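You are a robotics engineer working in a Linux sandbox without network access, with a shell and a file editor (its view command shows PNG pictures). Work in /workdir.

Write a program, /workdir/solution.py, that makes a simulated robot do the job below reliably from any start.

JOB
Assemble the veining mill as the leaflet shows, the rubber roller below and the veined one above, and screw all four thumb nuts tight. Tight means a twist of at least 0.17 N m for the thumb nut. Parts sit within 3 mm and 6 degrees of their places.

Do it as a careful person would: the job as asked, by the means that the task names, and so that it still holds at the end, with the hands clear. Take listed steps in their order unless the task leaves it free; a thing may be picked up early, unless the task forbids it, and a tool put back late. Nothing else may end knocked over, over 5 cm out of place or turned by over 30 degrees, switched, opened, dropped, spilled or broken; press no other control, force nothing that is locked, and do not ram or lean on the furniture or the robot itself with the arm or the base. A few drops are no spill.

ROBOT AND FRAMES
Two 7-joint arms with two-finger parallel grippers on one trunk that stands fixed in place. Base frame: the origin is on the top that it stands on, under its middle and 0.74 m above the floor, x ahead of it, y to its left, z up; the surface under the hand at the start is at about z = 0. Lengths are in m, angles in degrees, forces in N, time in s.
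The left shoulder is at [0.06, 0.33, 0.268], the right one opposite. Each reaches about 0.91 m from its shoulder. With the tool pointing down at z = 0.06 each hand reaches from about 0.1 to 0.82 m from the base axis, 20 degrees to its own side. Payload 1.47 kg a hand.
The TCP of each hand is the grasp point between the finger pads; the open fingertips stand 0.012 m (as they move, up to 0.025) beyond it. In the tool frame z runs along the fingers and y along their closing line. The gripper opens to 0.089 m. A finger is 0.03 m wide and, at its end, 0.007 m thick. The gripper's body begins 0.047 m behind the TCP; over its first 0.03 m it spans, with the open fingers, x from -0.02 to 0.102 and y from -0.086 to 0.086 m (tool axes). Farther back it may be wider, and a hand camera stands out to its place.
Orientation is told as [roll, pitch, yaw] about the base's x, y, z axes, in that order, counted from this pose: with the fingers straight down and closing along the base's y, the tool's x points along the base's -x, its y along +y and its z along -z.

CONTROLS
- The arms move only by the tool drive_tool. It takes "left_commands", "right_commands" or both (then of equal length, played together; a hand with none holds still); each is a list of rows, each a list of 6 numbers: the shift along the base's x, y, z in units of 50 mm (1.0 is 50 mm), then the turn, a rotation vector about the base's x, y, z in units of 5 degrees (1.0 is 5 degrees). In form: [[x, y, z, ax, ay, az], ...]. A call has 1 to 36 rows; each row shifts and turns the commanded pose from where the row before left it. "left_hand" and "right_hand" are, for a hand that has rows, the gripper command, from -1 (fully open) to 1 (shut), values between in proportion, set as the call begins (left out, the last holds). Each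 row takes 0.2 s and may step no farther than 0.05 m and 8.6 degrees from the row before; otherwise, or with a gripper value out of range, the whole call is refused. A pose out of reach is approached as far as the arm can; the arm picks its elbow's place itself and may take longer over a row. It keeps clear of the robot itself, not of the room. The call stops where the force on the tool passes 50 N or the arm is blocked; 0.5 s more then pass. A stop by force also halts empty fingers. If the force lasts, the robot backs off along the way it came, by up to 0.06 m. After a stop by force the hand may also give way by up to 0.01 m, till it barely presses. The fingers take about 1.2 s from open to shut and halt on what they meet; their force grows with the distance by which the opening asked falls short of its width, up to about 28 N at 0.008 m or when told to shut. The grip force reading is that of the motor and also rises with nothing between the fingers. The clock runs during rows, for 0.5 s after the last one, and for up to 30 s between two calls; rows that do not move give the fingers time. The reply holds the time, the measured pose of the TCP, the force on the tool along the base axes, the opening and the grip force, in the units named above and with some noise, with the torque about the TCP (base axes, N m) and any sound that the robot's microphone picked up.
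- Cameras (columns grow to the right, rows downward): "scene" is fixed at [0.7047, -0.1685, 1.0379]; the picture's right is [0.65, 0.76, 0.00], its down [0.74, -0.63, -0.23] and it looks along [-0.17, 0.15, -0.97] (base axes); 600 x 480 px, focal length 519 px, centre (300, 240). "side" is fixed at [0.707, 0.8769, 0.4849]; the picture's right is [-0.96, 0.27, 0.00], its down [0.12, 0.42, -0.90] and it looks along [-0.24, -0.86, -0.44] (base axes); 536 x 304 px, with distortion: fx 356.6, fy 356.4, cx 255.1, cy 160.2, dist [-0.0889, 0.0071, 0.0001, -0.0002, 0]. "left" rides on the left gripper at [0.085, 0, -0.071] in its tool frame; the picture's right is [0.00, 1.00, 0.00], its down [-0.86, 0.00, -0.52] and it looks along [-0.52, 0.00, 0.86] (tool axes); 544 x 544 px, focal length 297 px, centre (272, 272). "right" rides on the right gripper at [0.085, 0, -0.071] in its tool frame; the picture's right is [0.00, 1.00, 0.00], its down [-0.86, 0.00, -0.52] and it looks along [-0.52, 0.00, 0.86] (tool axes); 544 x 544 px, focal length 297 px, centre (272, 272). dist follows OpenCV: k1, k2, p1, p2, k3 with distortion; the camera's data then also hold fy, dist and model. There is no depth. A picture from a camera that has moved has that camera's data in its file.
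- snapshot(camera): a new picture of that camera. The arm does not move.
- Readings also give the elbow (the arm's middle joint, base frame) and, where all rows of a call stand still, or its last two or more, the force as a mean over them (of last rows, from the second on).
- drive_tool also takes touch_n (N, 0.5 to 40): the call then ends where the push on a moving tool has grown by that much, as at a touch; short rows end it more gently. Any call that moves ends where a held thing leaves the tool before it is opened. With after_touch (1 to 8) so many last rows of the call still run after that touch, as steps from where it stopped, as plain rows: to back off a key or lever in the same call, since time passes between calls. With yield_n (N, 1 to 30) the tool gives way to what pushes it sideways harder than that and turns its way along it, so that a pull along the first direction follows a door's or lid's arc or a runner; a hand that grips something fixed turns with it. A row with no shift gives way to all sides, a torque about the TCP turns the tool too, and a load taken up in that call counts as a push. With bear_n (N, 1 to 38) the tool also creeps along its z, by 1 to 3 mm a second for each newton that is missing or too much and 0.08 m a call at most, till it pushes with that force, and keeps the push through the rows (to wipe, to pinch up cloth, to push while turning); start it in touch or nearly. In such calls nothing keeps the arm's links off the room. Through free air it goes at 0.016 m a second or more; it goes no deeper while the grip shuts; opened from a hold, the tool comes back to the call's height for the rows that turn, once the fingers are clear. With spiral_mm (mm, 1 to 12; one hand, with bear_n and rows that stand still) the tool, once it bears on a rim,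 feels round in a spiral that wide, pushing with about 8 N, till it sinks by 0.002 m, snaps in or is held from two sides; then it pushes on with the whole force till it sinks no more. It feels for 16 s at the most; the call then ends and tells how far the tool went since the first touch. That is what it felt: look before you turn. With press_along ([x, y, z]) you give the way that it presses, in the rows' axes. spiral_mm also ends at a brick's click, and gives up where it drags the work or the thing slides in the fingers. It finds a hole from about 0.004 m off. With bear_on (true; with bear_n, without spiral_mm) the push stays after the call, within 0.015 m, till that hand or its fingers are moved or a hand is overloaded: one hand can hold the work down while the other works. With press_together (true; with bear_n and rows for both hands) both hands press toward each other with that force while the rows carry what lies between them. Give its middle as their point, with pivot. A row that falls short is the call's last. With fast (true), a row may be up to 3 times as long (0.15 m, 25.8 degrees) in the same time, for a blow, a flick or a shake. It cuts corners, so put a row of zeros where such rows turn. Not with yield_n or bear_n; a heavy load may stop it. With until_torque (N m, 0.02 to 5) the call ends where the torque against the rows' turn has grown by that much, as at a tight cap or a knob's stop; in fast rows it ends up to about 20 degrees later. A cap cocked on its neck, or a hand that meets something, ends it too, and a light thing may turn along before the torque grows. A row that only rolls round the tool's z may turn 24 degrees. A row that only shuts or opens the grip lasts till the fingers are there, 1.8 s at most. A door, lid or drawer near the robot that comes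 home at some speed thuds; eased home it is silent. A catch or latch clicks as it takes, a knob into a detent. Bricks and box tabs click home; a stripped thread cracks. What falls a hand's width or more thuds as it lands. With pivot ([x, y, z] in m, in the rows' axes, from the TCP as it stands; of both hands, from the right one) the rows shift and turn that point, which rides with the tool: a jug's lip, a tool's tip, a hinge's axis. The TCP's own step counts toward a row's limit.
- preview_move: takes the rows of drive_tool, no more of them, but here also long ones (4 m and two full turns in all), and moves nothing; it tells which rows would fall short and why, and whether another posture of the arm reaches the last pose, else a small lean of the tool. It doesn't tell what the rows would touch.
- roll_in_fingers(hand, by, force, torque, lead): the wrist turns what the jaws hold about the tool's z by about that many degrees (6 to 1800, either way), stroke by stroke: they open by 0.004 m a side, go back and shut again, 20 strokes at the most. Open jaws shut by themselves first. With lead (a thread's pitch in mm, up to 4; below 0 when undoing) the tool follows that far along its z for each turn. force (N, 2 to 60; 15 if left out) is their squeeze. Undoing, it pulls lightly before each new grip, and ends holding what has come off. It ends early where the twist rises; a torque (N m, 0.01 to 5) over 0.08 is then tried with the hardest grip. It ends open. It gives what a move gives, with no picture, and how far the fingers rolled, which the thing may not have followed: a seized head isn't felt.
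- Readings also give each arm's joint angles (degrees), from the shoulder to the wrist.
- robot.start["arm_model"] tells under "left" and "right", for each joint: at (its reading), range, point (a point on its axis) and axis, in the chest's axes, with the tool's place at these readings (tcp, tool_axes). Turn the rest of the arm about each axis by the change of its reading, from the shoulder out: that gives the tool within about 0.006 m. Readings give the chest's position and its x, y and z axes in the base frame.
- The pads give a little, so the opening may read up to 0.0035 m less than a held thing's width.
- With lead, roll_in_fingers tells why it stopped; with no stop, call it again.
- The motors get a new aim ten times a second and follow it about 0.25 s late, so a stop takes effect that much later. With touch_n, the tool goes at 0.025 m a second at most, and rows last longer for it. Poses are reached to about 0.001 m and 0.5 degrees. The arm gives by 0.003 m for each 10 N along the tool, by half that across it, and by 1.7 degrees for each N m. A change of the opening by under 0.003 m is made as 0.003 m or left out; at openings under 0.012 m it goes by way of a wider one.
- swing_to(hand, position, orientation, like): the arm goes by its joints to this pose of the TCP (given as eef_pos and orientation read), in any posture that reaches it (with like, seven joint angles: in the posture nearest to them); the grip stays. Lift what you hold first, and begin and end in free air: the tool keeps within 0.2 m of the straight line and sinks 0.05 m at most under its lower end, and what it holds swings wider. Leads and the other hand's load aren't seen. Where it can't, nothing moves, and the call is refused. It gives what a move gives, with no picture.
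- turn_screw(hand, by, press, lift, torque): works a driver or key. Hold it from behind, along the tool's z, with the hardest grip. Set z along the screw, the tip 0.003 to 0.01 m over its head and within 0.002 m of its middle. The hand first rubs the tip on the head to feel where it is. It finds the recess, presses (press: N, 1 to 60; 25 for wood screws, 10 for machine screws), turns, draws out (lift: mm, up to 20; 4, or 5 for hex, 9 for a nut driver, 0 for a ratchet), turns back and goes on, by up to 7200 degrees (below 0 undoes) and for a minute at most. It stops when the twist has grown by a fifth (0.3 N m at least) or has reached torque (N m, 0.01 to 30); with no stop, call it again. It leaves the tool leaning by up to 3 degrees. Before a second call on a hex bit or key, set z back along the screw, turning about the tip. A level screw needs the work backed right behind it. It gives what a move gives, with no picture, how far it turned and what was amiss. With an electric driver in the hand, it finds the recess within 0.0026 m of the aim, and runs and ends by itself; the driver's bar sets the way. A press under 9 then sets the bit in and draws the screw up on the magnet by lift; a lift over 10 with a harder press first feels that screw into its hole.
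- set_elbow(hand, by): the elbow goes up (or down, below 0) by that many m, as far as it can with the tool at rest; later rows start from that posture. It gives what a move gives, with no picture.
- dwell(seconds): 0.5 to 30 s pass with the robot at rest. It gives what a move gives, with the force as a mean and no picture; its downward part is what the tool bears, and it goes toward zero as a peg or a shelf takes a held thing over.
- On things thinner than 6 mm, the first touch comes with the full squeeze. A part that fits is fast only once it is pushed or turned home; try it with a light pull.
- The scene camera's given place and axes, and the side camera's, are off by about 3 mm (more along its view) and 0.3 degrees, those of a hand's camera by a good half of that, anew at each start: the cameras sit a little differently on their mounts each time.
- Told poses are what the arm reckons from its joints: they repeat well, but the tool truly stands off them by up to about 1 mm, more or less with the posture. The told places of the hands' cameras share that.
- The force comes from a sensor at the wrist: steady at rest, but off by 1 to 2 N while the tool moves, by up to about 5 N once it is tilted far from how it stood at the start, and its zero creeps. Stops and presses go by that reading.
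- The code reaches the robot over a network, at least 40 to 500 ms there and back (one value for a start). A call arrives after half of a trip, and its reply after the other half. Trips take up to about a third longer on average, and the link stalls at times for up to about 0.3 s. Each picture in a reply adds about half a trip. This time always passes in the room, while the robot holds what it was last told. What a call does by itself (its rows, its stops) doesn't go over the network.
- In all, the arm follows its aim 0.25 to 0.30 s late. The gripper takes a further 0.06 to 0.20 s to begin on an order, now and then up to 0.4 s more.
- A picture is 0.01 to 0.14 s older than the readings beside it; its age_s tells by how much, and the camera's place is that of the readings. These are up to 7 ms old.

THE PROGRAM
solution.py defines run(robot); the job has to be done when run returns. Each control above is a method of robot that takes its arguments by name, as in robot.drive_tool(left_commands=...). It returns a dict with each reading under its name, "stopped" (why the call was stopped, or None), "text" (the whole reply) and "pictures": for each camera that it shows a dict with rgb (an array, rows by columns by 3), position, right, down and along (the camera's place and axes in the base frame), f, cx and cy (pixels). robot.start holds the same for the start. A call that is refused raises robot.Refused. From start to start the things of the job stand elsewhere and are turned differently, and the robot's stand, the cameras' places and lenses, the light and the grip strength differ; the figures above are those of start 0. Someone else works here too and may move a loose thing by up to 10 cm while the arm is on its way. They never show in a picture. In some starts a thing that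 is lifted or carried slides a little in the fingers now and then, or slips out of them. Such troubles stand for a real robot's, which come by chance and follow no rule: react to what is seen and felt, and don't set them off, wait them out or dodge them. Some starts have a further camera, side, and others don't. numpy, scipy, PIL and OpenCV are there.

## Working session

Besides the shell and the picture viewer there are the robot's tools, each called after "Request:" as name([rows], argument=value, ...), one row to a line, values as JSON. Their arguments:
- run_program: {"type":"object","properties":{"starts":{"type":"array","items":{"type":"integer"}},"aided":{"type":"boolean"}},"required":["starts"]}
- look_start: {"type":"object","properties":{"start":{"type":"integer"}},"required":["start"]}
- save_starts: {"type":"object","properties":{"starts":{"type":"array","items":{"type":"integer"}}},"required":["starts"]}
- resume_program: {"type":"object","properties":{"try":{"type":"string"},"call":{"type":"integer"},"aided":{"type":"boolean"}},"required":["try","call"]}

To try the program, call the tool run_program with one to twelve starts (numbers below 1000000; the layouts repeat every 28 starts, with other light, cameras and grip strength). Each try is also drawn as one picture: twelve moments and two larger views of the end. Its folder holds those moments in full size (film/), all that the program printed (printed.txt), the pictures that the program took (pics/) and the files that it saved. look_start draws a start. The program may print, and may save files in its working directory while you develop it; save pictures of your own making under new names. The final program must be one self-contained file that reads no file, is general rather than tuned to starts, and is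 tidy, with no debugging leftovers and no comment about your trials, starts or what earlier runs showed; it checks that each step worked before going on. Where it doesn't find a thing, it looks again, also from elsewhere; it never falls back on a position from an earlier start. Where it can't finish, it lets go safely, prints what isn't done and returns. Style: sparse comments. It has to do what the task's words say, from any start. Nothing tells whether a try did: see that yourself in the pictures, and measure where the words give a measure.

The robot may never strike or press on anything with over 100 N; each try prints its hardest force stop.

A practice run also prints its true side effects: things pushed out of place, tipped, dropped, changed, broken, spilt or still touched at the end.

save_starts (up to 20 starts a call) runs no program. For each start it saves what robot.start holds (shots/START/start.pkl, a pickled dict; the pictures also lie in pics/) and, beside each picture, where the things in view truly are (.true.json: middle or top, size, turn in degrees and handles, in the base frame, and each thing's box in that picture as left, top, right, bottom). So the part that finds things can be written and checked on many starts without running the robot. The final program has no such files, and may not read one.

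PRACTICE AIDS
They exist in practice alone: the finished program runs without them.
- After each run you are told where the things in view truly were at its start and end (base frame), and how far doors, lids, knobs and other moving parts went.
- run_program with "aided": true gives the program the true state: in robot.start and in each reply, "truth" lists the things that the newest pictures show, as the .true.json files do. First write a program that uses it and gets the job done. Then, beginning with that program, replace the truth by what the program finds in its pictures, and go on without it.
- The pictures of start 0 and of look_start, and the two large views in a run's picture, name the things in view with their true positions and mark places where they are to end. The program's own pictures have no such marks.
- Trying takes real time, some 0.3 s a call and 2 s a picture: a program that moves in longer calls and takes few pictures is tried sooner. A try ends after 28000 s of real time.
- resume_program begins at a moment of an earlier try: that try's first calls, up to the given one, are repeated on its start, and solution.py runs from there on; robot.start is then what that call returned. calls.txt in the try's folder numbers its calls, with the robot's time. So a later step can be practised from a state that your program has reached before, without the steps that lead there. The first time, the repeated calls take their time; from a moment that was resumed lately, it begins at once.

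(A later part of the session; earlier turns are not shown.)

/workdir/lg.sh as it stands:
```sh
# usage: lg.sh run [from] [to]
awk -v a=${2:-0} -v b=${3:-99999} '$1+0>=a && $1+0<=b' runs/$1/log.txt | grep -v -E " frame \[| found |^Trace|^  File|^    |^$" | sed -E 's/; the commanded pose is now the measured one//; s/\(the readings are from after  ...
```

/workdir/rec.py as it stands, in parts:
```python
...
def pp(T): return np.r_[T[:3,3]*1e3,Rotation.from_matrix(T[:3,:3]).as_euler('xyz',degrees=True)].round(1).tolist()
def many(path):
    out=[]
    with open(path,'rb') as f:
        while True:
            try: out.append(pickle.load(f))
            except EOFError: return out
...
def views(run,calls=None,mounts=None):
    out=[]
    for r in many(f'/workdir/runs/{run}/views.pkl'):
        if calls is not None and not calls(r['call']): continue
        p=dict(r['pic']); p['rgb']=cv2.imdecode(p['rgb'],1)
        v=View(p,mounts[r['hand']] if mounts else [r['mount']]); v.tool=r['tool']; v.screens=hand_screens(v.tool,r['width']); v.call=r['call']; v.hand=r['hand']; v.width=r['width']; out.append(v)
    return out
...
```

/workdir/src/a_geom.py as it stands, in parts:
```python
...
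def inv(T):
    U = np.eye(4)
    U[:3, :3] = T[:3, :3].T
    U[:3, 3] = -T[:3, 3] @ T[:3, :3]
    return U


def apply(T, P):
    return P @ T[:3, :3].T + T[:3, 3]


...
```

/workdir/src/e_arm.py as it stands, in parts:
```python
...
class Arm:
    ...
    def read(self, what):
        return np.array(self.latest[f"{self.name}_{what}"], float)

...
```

```bash
cd /workdir; cat devtail.py rec.py dev.py sim.py ev.py
```

```text
import pickle, traceback, time
np.set_printoptions(precision=4,suppress=True,linewidth=200)
def pp(T): return np.r_[T[:3,3]*1e3,Rotation.from_matrix(T[:3,:3]).as_euler('xyz',degrees=True)].round(1).tolist()
LOG=dict(n=0,calls=0,job=None,f=None,pics=[])
def log(*a,view=None,items=()):
    if LOG['f'] is None: LOG['f']=open('log.txt','w')
    tag=''
    if view is not None:
        LOG['n']+=1; tag=f"<o{LOG['n']:03d}>"; im=cv2.resize(view.rgb[:,:,::-1].copy(),None,fx=2,fy=2,interpolation=cv2.INTER_CUBIC)
        for p in items:
            P=apply(p.pose,p.kind.shape.outline(apply(inv(p.pose),view.eye))[0]); P=P[view.sees(P,LOG['job'].scene.screens(p.pose,p.kind))] if len(P) else P
            for q in view.project(P)*2+0.5: cv2.circle(im,(int(q[0]*8),int(q[1]*8)),6,(255,0,255),-1,cv2.LINE_AA,3)
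        c=np.clip(view.project(items[0].centre)*2,220,868).astype(int)
        cv2.imwrite(f"o{LOG['n']:03d}.jpg",im[c[1]-220:c[1]+220,c[0]-220:c[0]+220])
    print(f"{LOG['calls']:4d} {LOG['job'].latest.get('clock',0):6.1f}",*a,tag,file=LOG['f'],flush=True)
_call,_look=Arm.call,Arm.look
def call(self,control,**k):
    LOG['calls']+=1; r=_call(self,control,**k)
    if 'sound' in r['text'] or 'thud' in r['text'] or 'crack' in r['text']: log('SOUND',[l for l in r['text'].split('\n') if 'sound' in l or 'thud' in l or 'crack' in l])
    if r['stopped'] and 'as much as was asked' not in r['stopped'] and 'twist' not in r['stopped']: log('STOP',r['stopped'])
    return r
def look(self):
    v=_look(self); p=dict(self.latest['pictures'][self.name]); p['rgb']=cv2.imencode('.png',p['rgb'])[1]
    with open('views.pkl','ab') as f: pickle.dump(dict(call=LOG['calls'],hand=self.name,pic=p,tool=v.tool,width=self.width,mount=self.mount[0],truth=self.latest.get('truth')),f)
    return v
Arm.call,Arm.look=call,look
def state(job):
    return dict(mill=job.scene.mill,wood=job.scene.wood,parts=[(p.kind.name,p.pose,p.score,p.seated,p.inspected) for p in job.scene.parts],arms={a.name:(a.mount[0],a.mill,a.in_hand,a.aim,a in job.parked) for a in job.arms},calls=LOG['calls'])
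_install=Job.install
def install(self,kind,seat):
    with open('states.pkl','ab') as f: pickle.dump(state(self),f)
    log('=====',kind.name,(seat[:3,3]*1e3).round()); return _install(self,kind,seat)
Job.install=install
def restore(robot,folder,call):
    states=[]
    with open(f'/workdir/runs/{folder}/states.pkl','rb') as f:
        while True:
            try: states.append(pickle.load(f))
            except EOFError: break
    st=[s for s in states if s['calls']<=call][-1]
    robot.start['pictures']={n:robot.snapshot(camera=n)['pictures'][n] for n in('left','right')}
    job=LOG['job']=Job(robot); LOG['calls']=call+2
    job.scene=Scene(st['mill']); job.scene.wood=st['wood']; kinds={k.name:k for k in LEAFLET_ORDER}
    for n,pose,score,seated,inspected in st['parts']:
        p=Part(kinds[n],pose,score); p.seated,p.inspected=seated,inspected; job.scene.parts.append(p)
    for a in job.arms:
        a.mount[0],a.mill,a.in_hand,_,parked=st['arms'][a.name]
        if parked: job.parked.add(a)
    job.views=[]
    return job
def carry_on(job):
    for kind in LEAFLET_ORDER:
        for seat in kind.seats[sum(p.seated and p.kind is kind for p in job.scene.parts):]: job.install(kind,seat)
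    for a in job.arms: job.park(a)
def main(robot):
    job=LOG['job']=Job(robot)
    try: job.assemble()
    finally: job.withdraw(); print('undone',job.undone()); log('END',job.undone(),time.process_time())
def run(robot):
    try: main(robot)
    except SystemExit: pass
    except Exception: log(traceback.format_exc()); print(traceback.format_exc()[-300:])
exec(open('/workdir/dev.py').read())
def pp(T): return np.r_[T[:3,3]*1e3,Rotation.from_matrix(T[:3,:3]).as_euler('xyz',degrees=True)].round(1).tolist()
def many(path):
    out=[]
    with open(path,'rb') as f:
        while True:
            try: out.append(pickle.load(f))
            except EOFError: return out
def states(run): return many(f'/workdir/runs/{run}/states.pkl')
def views(run,calls=None,mounts=None):
    out=[]
    for r in many(f'/workdir/runs/{run}/views.pkl'):
        if calls is not None and not calls(r['call']): continue
        p=dict(r['pic']); p['rgb']=cv2.imdecode(p['rgb'],1)
        v=View(p,mounts[r['hand']] if mounts else [r['mount']]); v.tool=r['tool']; v.screens=hand_screens(v.tool,r['width']); v.call=r['call']; v.hand=r['hand']; v.width=r['width']; out.append(v)
    return out
KINDS={k.name:k for k in LEAFLET_ORDER}
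def scene_of(st):
    sc=Scene(st['mill']); sc.wood=st['wood']
    for n,pose,score,seated,inspected in st['parts']:
        p=Part(KINDS[n],pose,score); p.seated,p.inspected=seated,inspected; sc.parts.append(p)
    return sc
def arms_of(s):
    class R: pass
    r=R(); r.start=pickle.load(open(f'/workdir/shots/{s}/start.pkl','rb')); l=dict(r.start)
    return [Arm(r,n,l) for n in('left','right')]
import glob,json,pickle,time,sys,os
for f in sorted(glob.glob('/workdir/src/*.py')): exec(compile(open(f).read(),f,'exec'))
np.set_printoptions(precision=4,suppress=True,linewidth=170)
def loadpic(path):
    c=json.load(open(path.replace('.png','.json')))
    c['rgb']=cv2.imread(path)[:,:,::-1].copy(); return c
def overlay(v,items,size=400,pad=1.25,screens=(),dots=True):
    uv=np.vstack([v.project(apply(T,s.hull)) for s,T in items]); c=(uv.min(0)+uv.max(0))/2; h=max((uv.max(0)-uv.min(0)).max()/2*pad,15)
    k=size/(2*h); M=np.array([[k,0,size/2-k*c[0]],[0,k,size/2-k*c[1]]])
    im=cv2.warpAffine(v.rgb[:,:,::-1].copy(),M,(size,size),flags=cv2.INTER_CUBIC)
    for s,T in items:
        P,_,_,con=s.outline(apply(inv(T),v.eye)); P=apply(T,P); ok=v.sees(P,screens)
        if dots:
          for q,cn in zip(v.project(P[ok])*k+M[:,2],con[ok]): cv2.circle(im,(int(q[0]*8),int(q[1]*8)),8,(255,0,255) if cn else (0,255,0),-1,cv2.LINE_AA,3)
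    return im
def sheet(ims,cols,name='v/a.png'):
    ims=list(ims)
    while len(ims)%cols: ims.append(ims[0]*0)
    cv2.imwrite('/workdir/'+name,np.vstack([np.hstack(ims[i:i+cols]) for i in range(0,len(ims),cols)]))
def fit_dims(make,dims,pose,views,free=None,it=4,slack=(0.02,0.5),mount=None,screens=()):
    dims=dict(dims); free=free or list(dims)
    for k in range(it):
        sh=make(**dims); reach=[4,3,2,2,2,2][k]
        pose,sc=fit(sh,pose,views,(reach,2),slack,screens,mount)
        others=[make(**{**dims,n:dims[n]+1e-5}) for n in free]
        for o in others: o.grid=sh.grid
        Js=[];E=[]
        for v in views:
            e=Edges(v,sh,pose,reach,screens)
            if not e.count: continue
            cols=[]
            for o in others:
                P=apply(pose,o.outline(apply(inv(pose),v.eye))[0])
                j=((e.points[:,None]-P[None])**2).sum(2).argmin(1); d=P[j]-e.points; d[np.linalg.norm(d,axis=1)>1e-6]=0
                cols.append((d*e.by_pose[:,:3]).sum(1)/1e-5)
            Js.append(np.hstack([e.by_pose,e.by_mount*(mount is not None),np.array(cols).T])); E.append(e)
        J=np.vstack(Js); sl=np.r_[slack[0]*np.ones(3),slack[1]*np.ones(3),np.repeat(mount or (1e-6,1e-6),3),np.ones(len(free))*2]; st=np.zeros(len(sl))
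        for sigma in (reach*.6,reach*.5,reach*.4,reach*.3):
            aim,w,_=(np.concatenate(a) for a in zip(*(e.match(s@st,sigma) for e,s in zip(E,Js))))
            st=np.linalg.solve(J.T@(J*w[:,None])+np.diag(sl**-2.),J.T@(w*aim))
        pose=about(apply(pose,sh.mid),twist(st[:6]))@pose
        if mount: views[0].mount[0]=views[0].mount[0]@twist(st[6:12])
        for n,d in zip(free,st[12:]): dims[n]+=d
    print({k:round(float(v),2) for k,v in dims.items()},round(sc,3),pose[:3,3],Rotation.from_matrix(pose[:3,:3]).as_euler('xyz',degrees=True).round(2))
    return make(**dims),pose
def joint(make,dims,groups,free=None,reaches=(4,3,2,2),slack=(0.02,0.5),mount=(0.003,0.005),viewslack=None,quiet=False):
    """groups: list of [pose, views]; each group has its own pose, mounts are shared by identity; dims shared"""
    dims=dict(dims); free=list(dims) if free is None else free
    mounts=[]
    for g in groups:
        for v in g[1]:
            if not any(v.mount is m for m in mounts): mounts.append(v.mount)
    nd,ng,nm=len(free),len(groups),len(mounts); n=nd+6*ng+6*nm
    sl=np.r_[np.ones(nd)*2,np.tile(np.r_[slack[0]*np.ones(3),slack[1]*np.ones(3)],ng),np.tile(np.repeat(mount or (1e-7,1e-7),3),nm)]
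    for reach in reaches:
        sh=make(**dims); others=[make(**{**dims,k:dims[k]+1e-5}) for k in free]
        sh.hides(np.zeros((1,3)),np.ones(3))
        for o in others: o.grid=sh.grid
        E=[]
        for gi,(pose,views) in enumerate(groups):
            for v in views:
                e=Edges(v,sh,pose,reach)
                if not e.count: continue
                cols=[]; eye=apply(inv(pose),v.eye); loc=apply(inv(pose),e.points)
                from scipy.spatial import cKDTree
                for o in others:
                    P=o.points if not any(b.axis is not None for b in o.solids) else o.outline(eye)[0]
                    d=P[cKDTree(P).query(loc)[1]]-loc; d[np.linalg.norm(d,axis=1)>1e-6]=0
                    cols.append(((d@pose[:3,:3].T)*e.by_pose[:,:3]).sum(1)/1e-5)
                mi=[v.mount is m for m in mounts].index(True)
                idx=np.r_[np.arange(nd),nd+6*gi+np.arange(6),nd+6*ng+6*mi+np.arange(6)]
                E.append((e,np.hstack([np.array(cols).T.reshape(e.count,-1),e.by_pose,e.by_mount]),idx))
        gone=np.zeros(n)
        if mount: gone[nd+6*ng:]=np.concatenate([untwist(m[0]) for m in mounts])
        st=np.zeros(n)
        for sigma in np.maximum(reach*np.array([.6,.5,.4,.33,.3]),0.6):
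            H=np.diag(sl**-2.); b=-gone/sl**2
            for e,J,idx in E:
                aim,w,_=e.match(J@st[idx],sigma); w=w/(2*sigma)**2
                H[np.ix_(idx,idx)]+=J.T@(J*w[:,None]); b[idx]+=J.T@(w*aim)
            st=np.linalg.solve(H,b)
        sc=np.mean(np.concatenate([e.match(J@st[idx],0.9)[2] for e,J,idx in E]))
        for k,d in zip(free,st): dims[k]+=d
        for gi,g in enumerate(groups): g[0]=about(apply(g[0],sh.mid),twist(st[nd+6*gi:][:6]))@g[0]
        if mount:
            for mi,m in enumerate(mounts): m[0]=m[0]@twist(st[nd+6*ng+6*mi:][:6])
    print({k:round(float(v),2) for k,v in dims.items()},round(sc,3))
    return make(**dims),dims
def pp(T): return np.r_[T[:3,3]*1e3,Rotation.from_matrix(T[:3,:3]).as_euler('xyz',degrees=True)].round(2)
exec(open("/workdir/rec.py").read())
def log(*a,**k): pass
def fake(run,s=1,k=-1):
    job=Job.__new__(Job); job.arms=arms_of(s); job.left,job.right=job.arms; job.scene=scene_of(states(run)[k]); job.failed=[]
    for p in job.scene.parts: p.inspected=True
    job.loose=lambda kind: [p for p in job.scene.parts if p.kind is kind and not p.seated]
    return job
def show(pl,part):
    G=inv(pl.held); tip=apply(G,np.array([0,0,tip_reach(pl.width)]))*1e3
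    return f'{pl.arm.name[0]} c{pl.cost:.1f} lean {angle(pl.tool[:3,2],-Z):.0f}->{angle(pl.goal[:3,2],-Z):.0f} w{pl.width*1e3:.0f} open {pl.opening*1e3:.0f} tip {tip.round(1)} end tilt {Part(part.kind,pl.goal@pl.held).tilt:.0f} at {pl.goal[:3,3].round(2)}'
def play(job,kinds=LEAFLET_ORDER,name='',verbose=False):
    sc=job.scene
    for kind in kinds:
        for seat in kind.seats:
            for n in range(5):
                t=time.time()
                try: part,plan,direct=job.choose(kind,seat)
                except Trouble as e: print(name,kind.name,'TROUBLE',e,[(p.centre.round(3),round(p.tilt)) for p in job.loose(kind)],f'{time.time()-t:.0f}s'); break
                if verbose or not direct or n or part.tilt>30 or time.time()-t>6: print(name,f'{part.kind.name:14s} t{part.tilt:.0f} {part.centre.round(2)} {time.time()-t:.1f}s','' if direct else 'ASIDE',show(plan,part),flush=True)
                if direct: part.pose=sc.mill@seat; part.seated=True; break
                T=plan.goal@plan.held; R=T.copy(); R[:3,3]=0
                k=np.abs(R[2,:3]).argmax(); R=align(R[:3,k]*np.sign(R[2,k]),Z)@R
                part.pose=sc.rest(part.kind,R,apply(T,part.kind.shape.mid))
if __name__=='__main__':
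    for run in sys.argv[1:]: play(fake(run),name=run[9:])
exec(open('/workdir/rec.py').read())
def truths(run,upto):
    T=[]
    for r in many(f'/workdir/runs/{run}/views.pkl'):
        if r['call']>upto or not r['truth']: continue
        L=r['truth']; L=L['things'] if isinstance(L,dict) else L
        for t in L:
            T=[u for u in T if not(u['name']==t['name'] and np.linalg.norm(np.subtract(u['centre'],t['centre']))<0.015)]+[t]
    return T
if __name__=='__main__':
  for run in sys.argv[1:]:
    st=states(run)[0]; sc=scene_of(st); M={h:[st['arms'][h][0]] for h in('left','right')}
    V=views(run,lambda c:c<=st['calls'],M); sc.parts=[]; Tr=truths(run,st['calls']); t0=time.time(); msg=f'{run} truth {len(Tr)}: '
    for k in SEARCH_ORDER:
        C=sc.candidates(k,V); got=sc.find(k,V,len(k.seats))
        ranks=[int(np.argmin([np.linalg.norm((c-p.centre)[:2]) for c in C])) for p in got]
        if len(got)<len(k.seats): msg+=f' MISSING {k.name}'
        if ranks and max(ranks)>=len(k.seats): msg+=f' | {k.name} ranks {ranks}'
        for p in got:
            d=min([np.linalg.norm(p.centre-t['centre']) for t in Tr if t['name']==k.name],default=9)
            if p.score<0.38 or 0.0035<d<9 and (k is not NUT or d<0.02): msg+=f' | {k.name} {p.centre[:2].round(2)} s{p.score:.2f} t{p.tilt:.0f} {d*1e3:.0f}mm'
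    print(msg,f'{time.time()-t0:.0f}s',flush=True)
```

```bash
cd /workdir; W=200 sh lg.sh 024_start63 440 800 | head -90
```

```text
 449 722.2 inspect yoke bar [0.3864 0.4409 0.0088] 90 0.53 
 449 722.2 plan yoke bar False ('left',9.3,0.088,[386.6,446.8,25.4,179.9,19.6,87.4],[-16.6,0,10.5,180,-70,-0],[444.6,330.3,32.5,180,-34,87.4]) 
 454 730.6 hover [ 0.0001 0.0005 -0. ] 0.3 0.54 <o044>
 456 736.5 gripped 0.0721 23.0 [0.3,-0.4,0.2,0,0,0.2] [ 0.3 -0.5 0.4] 
 461 750.9 in hand [0.1,0.8,-0] [-2.42 0.1 2.05] 0.5 <o045>
 462 754.2 stand True [-0.2,0.5,0.1,0.3,0.3,0] [ 0.1 -0.3 0. ] 
 475 774.6 inspect yoke bar [0.445 0.3382 0.013 ] 1 0.63 
 475 774.6 plan yoke bar True ('left',0.1,0.034,[445,338.2,36.5,180,0,-2.3],[-0,-0,27.5,-180,0,-90],[425.3,78.1,146.5,-180,-0,0]) 
 480 784.3 hover [ 0.0001 0. -0. ] 0.1 0.53 <o046>
 482 789.5 gripped 0.018 23.2 [-0,0.1,0.2,0,-0.1,-0.1] [ 0.1 -0.4 0.3] 
 487 797.7 in hand [-0,-0.4,0] [-0.91 0.24 1.65] 0.62 <o047>
 488 799.5 lag [-0. -0.8] 
 490 803.9 down False height 0.6 stop 0.0 [ 0.7 -0.6] [0.7 0.2] [0.3 0. 3.1] 
 494 807.3 seated [0.3,0.3,-0,-0.4,-0.1,0.3] 0.76 <o048>
 494 807.3 ===== thumb nut [-58. -26. 119.] 
 494 807.3 plan thumb nut True ('left',0.1,0.04,[352.4,286.3,39,180,0,6.2],[0,0,30,180,0,90],[451.4,-37.9,158,-180,-0,0]) 
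 499 813.6 hover [-0.0001 -0.0003 0. ] 0.0 0.69 <o049>
 501 819.3 gripped 0.0248 22.6 [0.3,0.2,-0.5,0.1,-0.1,0.1] [-0.3 -0.2 0.2] 
 506 826.2 in hand [-0,1.6,-0] [-0.21 0.23 0.67] 0.71 <o050>
 507 828.0 lag [0.2 0.5] 
 509 832.0 down False height 6.2 stop 6.0 [0.4 0.3] [ 0.2 -0.1] [0.3 0. 2.1] 
 510 847.2 STOP the arm was blocked (upper arm on something outside) 
 510 847.2 rolled the arm was blocked (upper arm on something outside) 230.0 [-3.8 -2.6 35.3] 
 512 868.9 tighten None 70.0 2 
 513 882.7 proof None 70.0 2 
 515 897.4 tighten None 70.0 2 
 516 917.9 proof None 70.0 2 
 518 932.2 tighten None 70.0 2 
 519 946.3 proof None 70.0 2 
 521 960.4 tighten None 70.0 2 
 522 974.8 proof None 70.0 2 
 526 978.2 seated [-0.1,-0.1,3.9,0.4,-0.2,-0] 0.69 <o051>
 537 995.4 seated again [0.1,-0,3.6,1.2,-0,0] [0.61,0.62,0.16,0.2,-0.1] <o052>
 537 995.4 trouble the part is not in its place 
 537 995.4 plan thumb nut False ('left',0,0.04,[517.1,187.2,39,180,-0,-82.9],[-0,-0,30,-180,0,-90],[525.2,180.2,39,180,0,-82.9]) 
 542 1034.3 hover [ 0.0003 -0.0004 0. ] 0.0 0.66 <o053>
 544 1039.5 gripped 0.0245 22.7 [0.2,-0.4,-0.2,-0.1,-0,-0] [-0.5 -0.1 0.6] 
 549 1046.1 in hand [0.1,0.9,0] [-0.76 0.29 0.56] 0.76 <o054>
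 550 1049.5 stand True [0.3,-0.6,0.4,-0.1,0,-0] [-0.1 0.1 0.5] 
 552 1051.9 plan thumb nut False ('left',0,0.04,[448.4,186.9,39,180,0,-43.2],[0,0,30,180,0,90],[445.2,180.1,39,180,0,-43.2]) 
 557 1088.0 hover [ 0.0004 -0.0003 -0. ] 0.0 0.67 <o055>
 559 1093.4 gripped 0.0248 23.2 [0.3,0.5,-0.1,0.1,0,0.1] [ 0.3 -0.3 -0.3] 
 564 1099.8 in hand [-0,0.8,-0] [-0.93 0.24 0.79] 0.73 <o056>
 565 1103.2 stand True [0,-0.1,0.1,0.1,0,0.1] [ 0. -0.2 0.1] 
 589 1140.8 inspect thumb nut [0.5354 0.4402 0.0099] 39 0.73 
 589 1140.8 plan thumb nut True ('left',2.6,0.04,[533.4,449.3,30.8,180,33.8,102.3],[-0,-5.8,29.6,180,-5,90],[445.6,-37.9,157.6,-180,-5,0]) 
 594 1153.3 hover [0.0001 0.0003 0. ] 3.2 0.57 <o057>
 596 1158.7 gripped 0.024 22.5 [0.9,-0.1,0.9,0,-0.1,-0.2] [ 0.4 -0.4 -0.1] 
 601 1167.5 in hand [-0,1.4,-0] [0.62 0.36 9.01] 0.79 <o058>
 602 1169.1 lag [-0.1 0. ] 
 604 1172.3 down True height 10.0 stop 6.0 [-0.2 -0. ] [-0.1 -0.1] [-0.2 0. 0.6] 
 606 1175.4 down True height 10.0 stop 6.0 [ 0.1 -0.2] [-0. -0.3] [0.1 0.1 0.6] 
 608 1179.0 down True height 10.0 stop 6.0 [-0. 0.2] [1.3 0.1] [-0.4 -0.2 0.6] 
 610 1182.3 down True height 9.9 stop 6.0 [ 0. -0.1] [1.3 0. ] [-0.5 0. 0.4] 
 612 1185.8 down True height 10.0 stop 6.0 [-0.1 -0.2] [-1.2 -0.3] [-0.5 -0.4 1. ] 
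 614 1189.0 down True height 9.9 stop 6.0 [ 0. -0.1] [-1.2 -0.4] [-0.4 -0.1 0.9] 
 616 1192.6 down True height 9.7 stop 6.0 [-0.2 -0. ] [-0.1 1.1] [ 0.1 -0.1 0.6] 
 618 1195.8 down True height 9.7 stop 6.0 [0. 0.] [-0.1 1.1] [-0.1 -0.3 0.7] 
 620 1199.6 down True height 9.6 stop 6.0 [ 0.1 -0. ] [ 0.2 -1.3] [-0.3 -0.3 0.6] 
 622 1203.0 down True height 9.6 stop 6.0 [-0.1 0. ] [ 0.1 -1.3] [-0.3 0. 0.7] 
 624 1206.7 down True height 9.9 stop 6.0 [-0.2 -0.3] [0.8 0.5] [-0.5 0. 0.9] 
 626 1209.8 down True height 9.8 stop 6.0 [-0.1 0. ] [0.7 0.5] [-0.5 -0.4 1. ] 
 628 1213.4 down True height 9.7 stop 6.0 [-0.4 -0.4] [-1.1 -1.3] [0.1 0.1 0.4] 
 630 1216.6 down True height 9.7 stop 6.0 [-0.1 0. ] [-1.2 -1.3] [0.3 0.3 0.4] 
 632 1219.5 down True height 9.9 stop 6.0 [-0.1 -0.3] [-0.8 0.5] [-0.3 -0.4 0. ] 
 634 1222.0 down True height 9.9 stop 6.0 [-0.1 0. ] [-0.9 0.5] [-0.5 -0.1 0.3] 
 636 1225.6 down True height 9.9 stop 6.0 [-0.1 -0.3] [ 0.9 -1.2] [-0.1 -0.1 0.7] 
 638 1229.0 down True height 9.9 stop 6.0 [-0.2 0. ] [ 0.7 -1.2] [-0.5 0.1 0.5] 
 640 1231.8 down True height 9.8 stop 6.0 [-0.2 -0.2] [ 2.3 -0.3] [-0.1 -0.2 0.6] 
 642 1235.0 down True height 9.8 stop 6.0 [-0.2 -0.4] [ 2.1 -0.7] [-0.2 -0.2 0.6] 
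 644 1238.1 down True height 10.0 stop 6.0 [-0. -0.2] [-2.3 -0.3] [0.3 0.1 0.8] 
 646 1240.7 down True height 10.0 stop 6.0 [-0.1 0. ] [-2.4 -0.3] [0.1 0. 0.8] 
 648 1244.2 down True height 9.8 stop 6.0 [-0.4 -0.3] [-0.3 2. ] [-0.2 0.2 0.5] 
 650 1247.5 down True height 9.8 stop 6.0 [-0.1 -0.1] [-0.4 1.9] [-0.2 0.1 0.3] 
 652 1251.3 down True height 10.0 stop 6.0 [-0.7 -0.3] [-0.6 -2.8] [-0.4 0.1 0.7] 
 654 1254.5 down True height 10.0 stop 6.0 [0. 0.] [-0.6 -2.8] [-0.1 0.2 0.8] 
 656 1257.5 down True height 9.9 stop 6.0 [-0.3 -0.5] [1.5 1.1] [-0.3 -0.1 0.2] 
 658 1260.6 down True height 9.9 stop 6.0 [ 0. -0.1] [1.5 1. ] [ 0.2 -0.4 0.4] 
 660 1264.4 down True height 9.7 stop 6.0 [-0.6 -0.2] [-2.2 -2. ] [-0.2 -0.2 0.5] 
 662 1267.8 down True height 9.7 stop 6.0 [0. 0.] [-2.2 -2. ] [-0.2 0.5 0.5] 
 664 1270.6 down True height 9.6 stop 6.0 [0.5 0.4] [-1.1 2. ] [ 0. -0.3 0.5] 
 666 1273.2 down True height 9.6 stop 6.0 [-0.1 0. ] [-1.2 2. ] [-0.2 0. 0.5] 
 668 1277.0 down True height 9.9 stop 6.0 [-0.1 0.2] [ 1.7 -1.6] [ 0.1 -0.1 0.4] 
 670 1280.2 down True height 9.9 stop 6.0 [-0.1 0. ] [ 1.6 -1.6] [0.1 0. 0.4] 
 670 1280.2 trouble the part does not go in 
 675 1292.6 in hand [-0,1.1,-0] [-1.42 0.18 -0.51] 0.73 <o059>
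 676 1296.1 stand True [0.9,0.4,-0.3,-0,0.2,0.1] [-0.3 -0.5 0.5] 
 689 1317.1 inspect thumb nut [0.5265 0.1801 0.0164] 2 0.73 
 689 1317.1 plan thumb nut True ('left',0,0.04,[526.5,180.1,39,180,0,5.7],[0,0,30,180,0,90],[451.4,-37.9,158,-180,-0,0]) 
 694 1326.3 hover [ 0.0001 -0.0002 -0. ] 0.0 0.73 <o060>
```

```bash
cd /workdir; W=170 sh lg.sh 024_start1 0 420 | head -150
```

```text
 41 52.4 calib right [425,19.9,9,0,0,90] [0,-0.1,0.4,-0.1,0.1,-0] 0.4954708791496719 
 81 98.5 calib left [426,20,9,-0,0,90] [-2,1.3,-2.5,-0.2,0.1,-0.5] 0.5357861260763858 
 81 98.5 ===== feed plate [ 0. -44. 14.] 
 81 98.5 plan feed plate True ('right',1,0.074,[630.5,-134.9,68.8,180,5,27.4],[-0,-5,59.8,-180,5,-90],[475,20,82.3,180,5,0]) 
 87 139.2 hover [-0.0002 0.0004 -0. ] 0.3 0.4 <o001>
 89 144.9 gripped 0.0581 27.3 [0.4,0.2,-0.4,-0,-0.2,-0.1] [ 0.2 0.2 -0.3] 
 90 146.8 STOP stopped in row 6 (right hand): the held thing left the tool 
 90 146.8 carry stopped in row 6 (right hand): the held thing left the tool [630.9,-134.2,119.9,180,4.9,27.8] 0.0119 
 90 146.8 trouble the arm was stopped on its way 
 92 149.3 plan feed plate True ('left',0.9,0.074,[360.1,267.3,68.8,180,5,24.9],[-0,-5,59.8,-180,5,-90],[475,20,82.3,180,5,0]) 
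 98 157.6 hover [ 0.0003 0.0005 -0. ] 0.5 0.34 <o002>
 100 163.2 gripped 0.0581 27.3 [-0.5,0,0.1,-0,-0.1,-0.1] [0.3 0.5 0.6] 
 105 170.1 in hand [0.5,1.5,-0.4] [0.17 0.14 0.6 ] 0.46 <o003>
 106 171.9 lag [ 0. -0.3] 
 108 176.0 down False height 0.4 stop 0.0 [ 1.5 -0.2] [1.4 0.2] [2.2 1.2 3. ] 
 112 179.8 seated [0.2,-0.9,0.1,-0.6,-0.1,0.2] 0.63 <o004>
 112 179.8 ===== feed plate [ 0. 44. 14.] 
 124 196.6 inspect feed plate [ 0.6232 -0.1308 0.0351] 2 0.39 
 124 196.6 plan feed plate True ('right',1.1,0.074,[618.7,-133.1,68.8,-180,-5,27],[-0,-5,59.8,180,-5,90],[377,20,82.3,180,-5,0]) 
 129 207.7 hover [-0.0006 0.0003 -0. ] 0.3 0.48 <o005>
 131 213.3 gripped 0.0581 27.5 [0.2,-0.4,0.1,-0,0.1,0.2] [ 0. -0.1 0. ] 
 136 220.7 in hand [-0.3,-0.6,0.5] [-4.18 0.27 6.27] 0.37 <o006>
 137 222.2 lag [0.2 0. ] 
 139 225.7 down True height 9.9 stop 0.0 [0.9 0.5] [0.7 0.5] [ 0. -0.6 0.4] 
 141 228.6 down True height 9.9 stop 0.0 [0.3 0.3] [1. 0.8] [-0.3 0.3 0.7] 
 143 231.1 down True height 9.8 stop 0.0 [0.1 0.6] [1.1 0.6] [-0.2 0.4 0.1] 
 145 233.3 down True height 9.9 stop 0.0 [ 0.3 -0.3] [1.4 0.3] [-0.1 -0.4 0.4] 
 147 235.8 down True height 8.7 stop 0.0 [-1. 0.4] [-2.4 0.4] [-0.9 -0.1 0.8] 
 149 237.9 down True height 8.5 stop 0.0 [-0. 0.] [-2.4 0.4] [ 0.1 -0.3 0.1] 
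 151 240.0 down True height 8.5 stop 0.0 [0. 0.1] [-2.4 0.5] [-0.2 -0.7 0.3] 
 153 242.3 down True height 9.6 stop 0.0 [0.6 0.4] [0.4 1.6] [ 0. -0.5 0.4] 
 155 244.4 down True height 9.6 stop 0.0 [0.1 0.3] [0.5 1.9] [-0.3 -0.1 0.1] 
 157 246.9 down True height 9.8 stop 0.0 [0.3 0.2] [ 0.1 -1. ] [-0.1 -0.4 0.3] 
 159 249.2 down True height 10.0 stop 0.0 [0.4 0.1] [ 0.5 -0.9] [-0.3 -0.4 0.3] 
 161 251.7 down True height 9.8 stop 0.0 [ 0.5 -0.4] [1.2 0.4] [-0.4 -0.4 -0.1] 
 163 254.0 down True height 9.7 stop 0.0 [0.3 0.4] [1.5 0.8] [0.4 0.2 0.2] 
 165 256.5 down True height 9.7 stop 0.0 [ 0.4 -0.5] [-0.6 -1.4] [ 0. -0.3 0.4] 
 167 258.8 down True height 9.8 stop 0.0 [0.4 0.1] [-0.2 -1.3] [-0.3 -0.5 0.4] 
 169 261.1 down True height 9.8 stop 0.0 [0.1 0.8] [-0.9 1.6] [ 0. -0.4 0.1] 
 171 263.4 down True height 10.0 stop 0.0 [ 0.4 -0.2] [-0.5 1.4] [ 0. -0.5 0.3] 
 173 265.9 down True height 9.6 stop 0.0 [0.6 0.3] [ 1.3 -0.6] [-0.1 -0.1 0. ] 
 175 268.0 down True height 9.6 stop 0.0 [0.2 0.4] [ 1.5 -0.2] [-0.1 -0.4 0.1] 
 177 270.4 down True height 9.8 stop 0.0 [0.5 0.4] [2.7 0.4] [-0.1 -0.3 0.4] 
 179 272.7 down True height 10.0 stop 0.0 [0.3 0.4] [3. 0.8] [ 0.4 -0.3 0.4] 
 181 275.4 down True height 7.9 stop 0.0 [-0.3 0. ] [-2.9 0. ] [-0.7 -0.5 -0.3] 
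 183 277.5 down True height 7.9 stop 0.0 [-0.2 0.1] [-3.1 0.1] [-0.4 -0.6 -0.2] 
 185 279.6 down True height 7.7 stop 0.0 [ 0. -0.3] [-3.1 -0.2] [-0.1 -0.9 0. ] 
 187 281.7 down True height 7.6 stop 0.0 [ 0.1 -0.1] [-3. -0.3] [-0.2 -0.6 -0.2] 
 189 284.0 down True height 9.8 stop 0.0 [0.6 0.2] [0.4 2.6] [ 0.3 -0.2 0.1] 
 191 286.3 down True height 9.9 stop 0.0 [0.3 0.6] [0.7 3.2] [ 0.1 -0.2 -0.1] 
 193 288.9 down True height 9.8 stop 0.0 [0.4 0. ] [ 0.2 -2.4] [ 0. -0.1 0.2] 
 195 291.2 down True height 9.8 stop 0.0 [ 0.5 -0.2] [ 0.7 -2.6] [-0.2 -0.4 0.5] 
 197 293.9 down True height 9.8 stop 0.0 [-0.1 0.8] [1.4 2.5] [-0.4 -0.4 0.6] 
 199 296.2 down True height 9.8 stop 0.0 [0.7 0.5] [2.1 3. ] [-0.6 -0.2 0.3] 
 201 298.8 down True height 9.9 stop 0.0 [0.9 0.2] [-1. -1.5] [-0.1 0.2 0.8] 
 203 300.9 down True height 9.9 stop 0.0 [0.4 0. ] [-0.6 -1.5] [-0.3 0.4 0.3] 
 205 303.4 down True height 9.8 stop 0.0 [0.6 0.4] [-1.3 2.1] [-0.3 0.1 0.4] 
 207 305.6 down True height 9.8 stop 0.0 [0.2 0.5] [-1.1 2.6] [-0.2 -0.3 -0.1] 
 209 308.1 down True height 9.7 stop 0.0 [ 0.5 -0.2] [ 2. -1.9] [-0.5 0.1 0.7] 
 211 310.6 down True height 9.6 stop 0.0 [0.4 0.2] [ 2.4 -1.7] [-0.1 0.4 0.3] 
 211 310.6 trouble the part does not go in 
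 216 319.5 in hand [-0.2,-0.4,0.1] [-1.81 -0.33 2.01] 0.46 <o007>
 217 322.8 stand True [-0.1,0.1,0.2,0.1,0,0.2] [-0.1 0.1 0.2] 
 230 339.8 inspect feed plate [ 0.623 -0.1304 0.0353] 2 0.4 
 230 339.8 plan feed plate True ('right',1.4,0.074,[627.5,-128.2,68.8,180,5,26.1],[-0,-5,59.8,-180,5,-90],[377,20,82.3,-180,5,-180]) 
 235 350.5 hover [-0.0003 -0.0003 -0. ] 0.3 0.42 <o008>
 237 356.1 gripped 0.0581 27.2 [0.2,-0.2,0.4,-0,-0.1,-0.1] [-0.3 0.1 0.2] 
 242 364.5 in hand [0.2,-2.7,0.1] [ 3.34 -0.22 -2.15] 0.49 <o009>
 243 366.2 lag [-0.2 0.2] 
 245 368.7 down True height 17.8 stop -0.0 [-0.9 0.5] [-0.7 0.4] [-1.7 0.4 0.8] 
 247 371.1 down True height 17.5 stop -0.0 [-0.2 -0.1] [-0.9 0.3] [-0.2 -0.2 -1. ] 
 249 373.5 down True height 18.0 stop -0.0 [0. 0.3] [-0.9 0.6] [-0.3 -0.3 0.2] 
 251 375.9 down True height 18.7 stop -0.0 [-1.2 0.5] [0.2 0.4] [-2.6 -0.1 1.3] 
 253 378.3 down True height 17.9 stop -0.0 [-0.9 0.3] [-0.5 0.7] [-0.9 -0.3 0.4] 
 255 380.7 down True height 17.9 stop -0.0 [-0.3 -0.1] [-0.8 0.6] [-0.4 -0.3 0.2] 
 257 383.1 down True height 17.2 stop -0.0 [-0.1 0.1] [-0.9 0.7] [ 0.2 0. -0.7] 
 259 385.4 down True height 17.4 stop -0.0 [-0.1 -0.2] [-1. 0.5] [-0.3 0. -0.5] 
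 261 389.4 down True height 4.2 stop -0.0 [-0.4 0. ] [-1.4 -0.1] [-0.4 0.2 0.4] 
 263 391.9 down True height 4.2 stop -0.0 [0. 0.] [-1.4 -0.1] [-0.2 -0.3 0.4] 
 265 394.2 down True height 4.1 stop -0.0 [-1.2 -0.4] [-1. 0.7] [-0.8 -0.2 0.1] 
 267 396.6 down True height 4.0 stop -0.0 [-0.4 -0.3] [-1.2 0.4] [-1. 0.1 0.2] 
 269 398.8 down True height 4.1 stop -0.0 [-1.2 1.3] [-1. -0.] [-2.5 0.5 0.3] 
 271 401.1 down True height 4.1 stop -0.0 [-0.3 0.4] [-1.1 0.1] [-1.4 0.1 0.5] 
 273 403.2 down True height 4.1 stop -0.0 [-1.6 -0.4] [-0.6 0.3] [-2.4 0.1 0.6] 
 275 405.6 down True height 4.1 stop -0.0 [-1. 0.] [-1. 0.3] [-2.9 0. 1. ] 
 277 408.0 down True height 4.1 stop -0.0 [-0.6 0.7] [-1.3 -0.3] [-1.6 0.9 -0.1] 
 279 410.4 down True height 4.0 stop -0.0 [0.1 0. ] [-1.2 -0.3] [-0.9 -0.1 0.4] 
 281 412.7 down True height 4.1 stop -0.0 [-0.4 -0.3] [-1.1 0.4] [-0.7 -0.3 0.2] 
 283 415.2 down True height 4.1 stop -0.0 [-0.4 0. ] [-1.5 0.4] [-0.4 -0.3 0.4] 
 285 417.5 down True height 4.0 stop -0.0 [-1.9 0.8] [-0.9 -0.2] [-2.7 0.6 -0.1] 
 287 419.8 down True height 4.0 stop -0.0 [-1. 0.] [-1. -0.2] [-1.6 0. -0.1] 
 289 421.9 down True height 4.2 stop -0.0 [-3. 0.2] [-0.4 0.1] [-1.3 0.1 0.1] 
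 291 424.5 down True height 4.0 stop -0.0 [0.6 0.6] [-1.6 0.5] [ 0.1 -0.1 0. ] 
 293 426.9 down True height 4.0 stop -0.0 [0.3 0.1] [-1.3 0.6] [-0.4 -0.9 -0.2] 
 295 429.0 down True height 4.3 stop -0.0 [-0.9 -1.6] [-0.7 0.7] [-3.6 -2.8 2.2] 
 297 431.6 down True height 4.5 stop -0.0 [-1.2 2.1] [-1. -0.4] [-1.6 1.7 0. ] 
 299 433.8 down True height 4.4 stop -0.0 [-0.2 1.3] [-1. -0.2] [-1.6 0.4 0.3] 
 301 436.1 down True height 4.1 stop -0.0 [-2.4 -1. ] [-0.5 0.6] [-1. 0.3 0.4] 
 303 439.1 down True height 4.0 stop -0.0 [0.3 1.4] [-1.2 -0.4] [0. 0.3 0.3] 
 305 441.5 down True height 4.0 stop -0.0 [0. 1.1] [-1.2 0.3] [-0.2 -0.5 0.8] 
 307 443.6 down True height 4.0 stop -0.0 [ 0.3 -0.8] [-1.2 0.8] [ 0. -2.5 1.1] 
 309 445.9 down True height 4.0 stop -0.0 [ 0.2 -0.1] [-1. 0.7] [-0.8 -3.9 1.5] 
 311 448.2 down True height 4.1 stop -0.0 [-2.1 2.2] [-0.2 0.4] [-1.9 -0.3 0.2] 
 313 450.5 down True height 4.1 stop -0.0 [-1.1 1.2] [-0.2 0.4] [-2.5 0.1 0.3] 
 313 450.5 trouble the part does not go in 
 318 459.1 in hand [-0.2,-0.8,0.2] [-1.9 -0.39 5.09] 0.44 <o010>
 319 462.2 stand False [0.6,-0.1,2.1,-0.2,-0.1,0.3] [-0.7 0.4 2.4] 
 332 479.6 inspect feed plate [ 0.625 -0.1301 0.0352] 0 0.42 
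 332 479.6 plan feed plate True ('right',3,0.074,[629.5,-127.9,68.8,-180,-5,-154],[-0,-5,59.8,180,-5,90],[377,20,82.3,180,-5,0]) 
 337 494.4 hover [-0.0005 -0.0008 -0. ] 0.0 0.44 <o011>
 339 500.1 gripped 0.0581 27.4 [-0.1,0.1,0.3,-0.2,0.1,0.1] [-0.5 0.2 0.4] 
 344 508.4 in hand [-0.1,1.4,-0.1] [-0.57 -0.35 1.61] 0.3 <o012>
 345 510.1 lag [ 0. -0.] 
 347 514.2 down False height 0.6 stop 0.0 [1. 0.3] [1. 0.3] [ 1. -1.5 4.5] 
 351 518.6 seated [-0.4,1.1,-0.5,2,-0,0.1] 0.5 <o013>
 351 518.6 ===== bottom bearing [-58. 0. 14.] 
 351 518.6 plan bottom bearing True ('left',8.7,0.04,[619.5,334.9,50,180,-0,90.6],[-0,-0,41,-180,0,-90],[426,-38,97.9,180,-0,0]) 
 357 530.1 hover [ 0.0008 0.0026 -0. ] 0.5 -0.34 <o014>
 357 530.1 trouble the part is not where it was 
 370 549.3 inspect bottom bearing [0.2777 0.2668 0.02 ] 22 0.63 
 370 549.3 plan bottom bearing True ('right',20.1,0.04,[271.7,274.5,51.2,162.8,-4,49],[0,9.6,44.2,180,10,90],[435.6,-38,99.8,180,10,0]) 
 376 564.9 hover [-0.0004 -0.0008 0. ] 0.0 0.62 <o015>
 378 570.9 gripped 0.0241 28.4 [-0.6,-0,-0.6,-0.2,-0,0] [-0.5 -0.4 2. ] 
 379 573.0 STOP stopped in row 9 (right hand): the held thing left the tool 
 379 573.0 carry stopped in row 9 (right hand): the held thing left the tool [271,272.6,154.7,162.7,-4,49] 0.0 
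 379 573.0 trouble the arm was stopped on its way 
 404 612.8 inspect bottom bearing [0.6013 0.3827 0.0216] 1 0.58 
 404 612.8 plan bottom bearing True ('left',8.7,0.04,[601.3,382.7,50,180,0,94.5],[0,0,41,180,0,90],[426,-38,97.9,180,-0,0]) 
 409 623.8 hover [ 0.0002 0.0001 -0. ] 0.1 0.56 <o016>
 411 629.0 gripped 0.0241 28.6 [-0.1,-0.4,0.2,0.1,-0,-0.2] [0.3 0.2 0.2] 
 416 637.1 in hand [0.2,-1,-0] [-2.72 0.43 5.2 ] 0.65 <o017>
 417 638.8 lag [ 0.4 -0.1] 
 419 642.2 down True height 90.8 stop 34.5 [ 1. -1.] [ 0.5 -0.9] [0.6 0.1 0.7] 
<run_path>.Trouble: a bottom bearing could not be fitted: the part is not where it was
 
```

```bash
cd /workdir; cat > t.py <<'E'
exec(open('/workdir/rec.py').read())
R=many('/workdir/runs/024_start1/views.pkl')
for r in R:
    if r['call'] in (87,105,129,136,216,235,242,318,344,416):
        L=r['truth']; L=L['things'] if isinstance(L,dict) else L
        print(r['call'],r['hand'],pp(r['tool']),r['width'])
        for t in L:
            c=np.array(t['centre'])
            if np.linalg.norm(c-r['tool'][:3,3])<0.1 and ('feed' in t['name'] or 'bottom' in t['name']): print('   ',t, (apply(inv(r['tool']),c)*1e3).round(1))
E
OMP_NUM_THREADS=1 python t.py; cd runs/024_start1; python -c "
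import cv2,numpy as np
ims=[cv2.imread(f'o{n:03d}.jpg') for n in (3,5,6,7,9,10,12,17)]
cv2.imwrite('/workdir/v/a.png',np.vstack([np.hstack(ims[:4]),np.hstack(ims[4:])]))"
```

```text
87 right [630.3, -134.9, 114.4, 180.0, 5.2, 27.3] 0.0741
    {'name': 'feed plate', 'centre': [0.626, -0.137, 0.036], 'size': [0.058, 0.04, 0.053], 'yaw': -62.0, 'tilt': 0, 'foot_top_z': [0.009, 0.062]} [ 2.4 -0.2 78.5]
105 left [474.9, 19.9, 110.3, 179.8, 5.1, 0.2] 0.0581
    {'name': 'feed plate', 'centre': [0.469, 0.02, 0.078], 'size': [0.058, 0.04, 0.053], 'yaw': 91.0, 'tilt': 0, 'foot_top_z': [0.051, 0.104]} [-3.  -0.2 32.7]
129 right [618.1, -132.8, 114.3, 179.9, -5.1, 27.0] 0.0741
    {'name': 'feed plate', 'centre': [0.623, -0.131, 0.036], 'size': [0.058, 0.04, 0.053], 'yaw': -63.0, 'tilt': 0, 'foot_top_z': [0.009, 0.062]} [-1.8  0.5 78.5]
136 right [376.6, 20.1, 111.0, 180.0, -5.0, 0.1] 0.0581
    {'name': 'feed plate', 'centre': [0.381, 0.02, 0.078], 'size': [0.058, 0.04, 0.053], 'yaw': -90.0, 'tilt': 0, 'foot_top_z': [0.051, 0.104]} [ 1.5  0.1 33.3]
216 right [618.0, -133.0, 98.4, 179.9, -5.1, 26.6] 0.0581
    {'name': 'feed plate', 'centre': [0.622, -0.131, 0.065], 'size': [0.058, 0.04, 0.053], 'yaw': -64.0, 'tilt': 0, 'foot_top_z': [0.039, 0.092]} [ 1.5 -0.1 33.7]
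235 right [627.6, -128.7, 114.3, 179.9, 5.1, 26.1] 0.0741
    {'name': 'feed plate', 'centre': [0.622, -0.131, 0.036], 'size': [0.058, 0.04, 0.053], 'yaw': -64.0, 'tilt': 0, 'foot_top_z': [0.009, 0.062]} [ 1.  -0.5 78.5]
242 right [377.1, 20.2, 111.0, 179.9, 4.9, -179.9] 0.0581
    {'name': 'feed plate', 'centre': [0.383, 0.02, 0.075], 'size': [0.058, 0.04, 0.053], 'yaw': 90.0, 'tilt': 1, 'foot_top_z': [0.048, 0.101]} [-2.8 -0.2 36.4]
318 right [627.4, -128.6, 99.0, 180.0, 5.0, 26.2] 0.0581
    {'name': 'feed plate', 'centre': [0.622, -0.131, 0.063], 'size': [0.058, 0.04, 0.053], 'yaw': -64.0, 'tilt': 1, 'foot_top_z': [0.036, 0.089]} [-2.8 -0.2 36.4]
344 right [377.3, 19.9, 110.3, 179.8, -4.8, 0.0] 0.0581
    {'name': 'feed plate', 'centre': [0.382, 0.02, 0.078], 'size': [0.058, 0.04, 0.053], 'yaw': 90.0, 'tilt': 0, 'foot_top_z': [0.051, 0.104]} [ 2.  -0.2 32.6]
416 left [426.2, -38.1, 173.0, 179.7, 0.1, -0.0] 0.0241
    {'name': 'bottom bearing', 'centre': [0.426, -0.038, 0.145], 'size': [0.024, 0.036, 0.026], 'yaw': 90.0, 'tilt': 1, 'foot_top_z': [0.132, 0.158]} [-0.2 -0.2 28. ]
```

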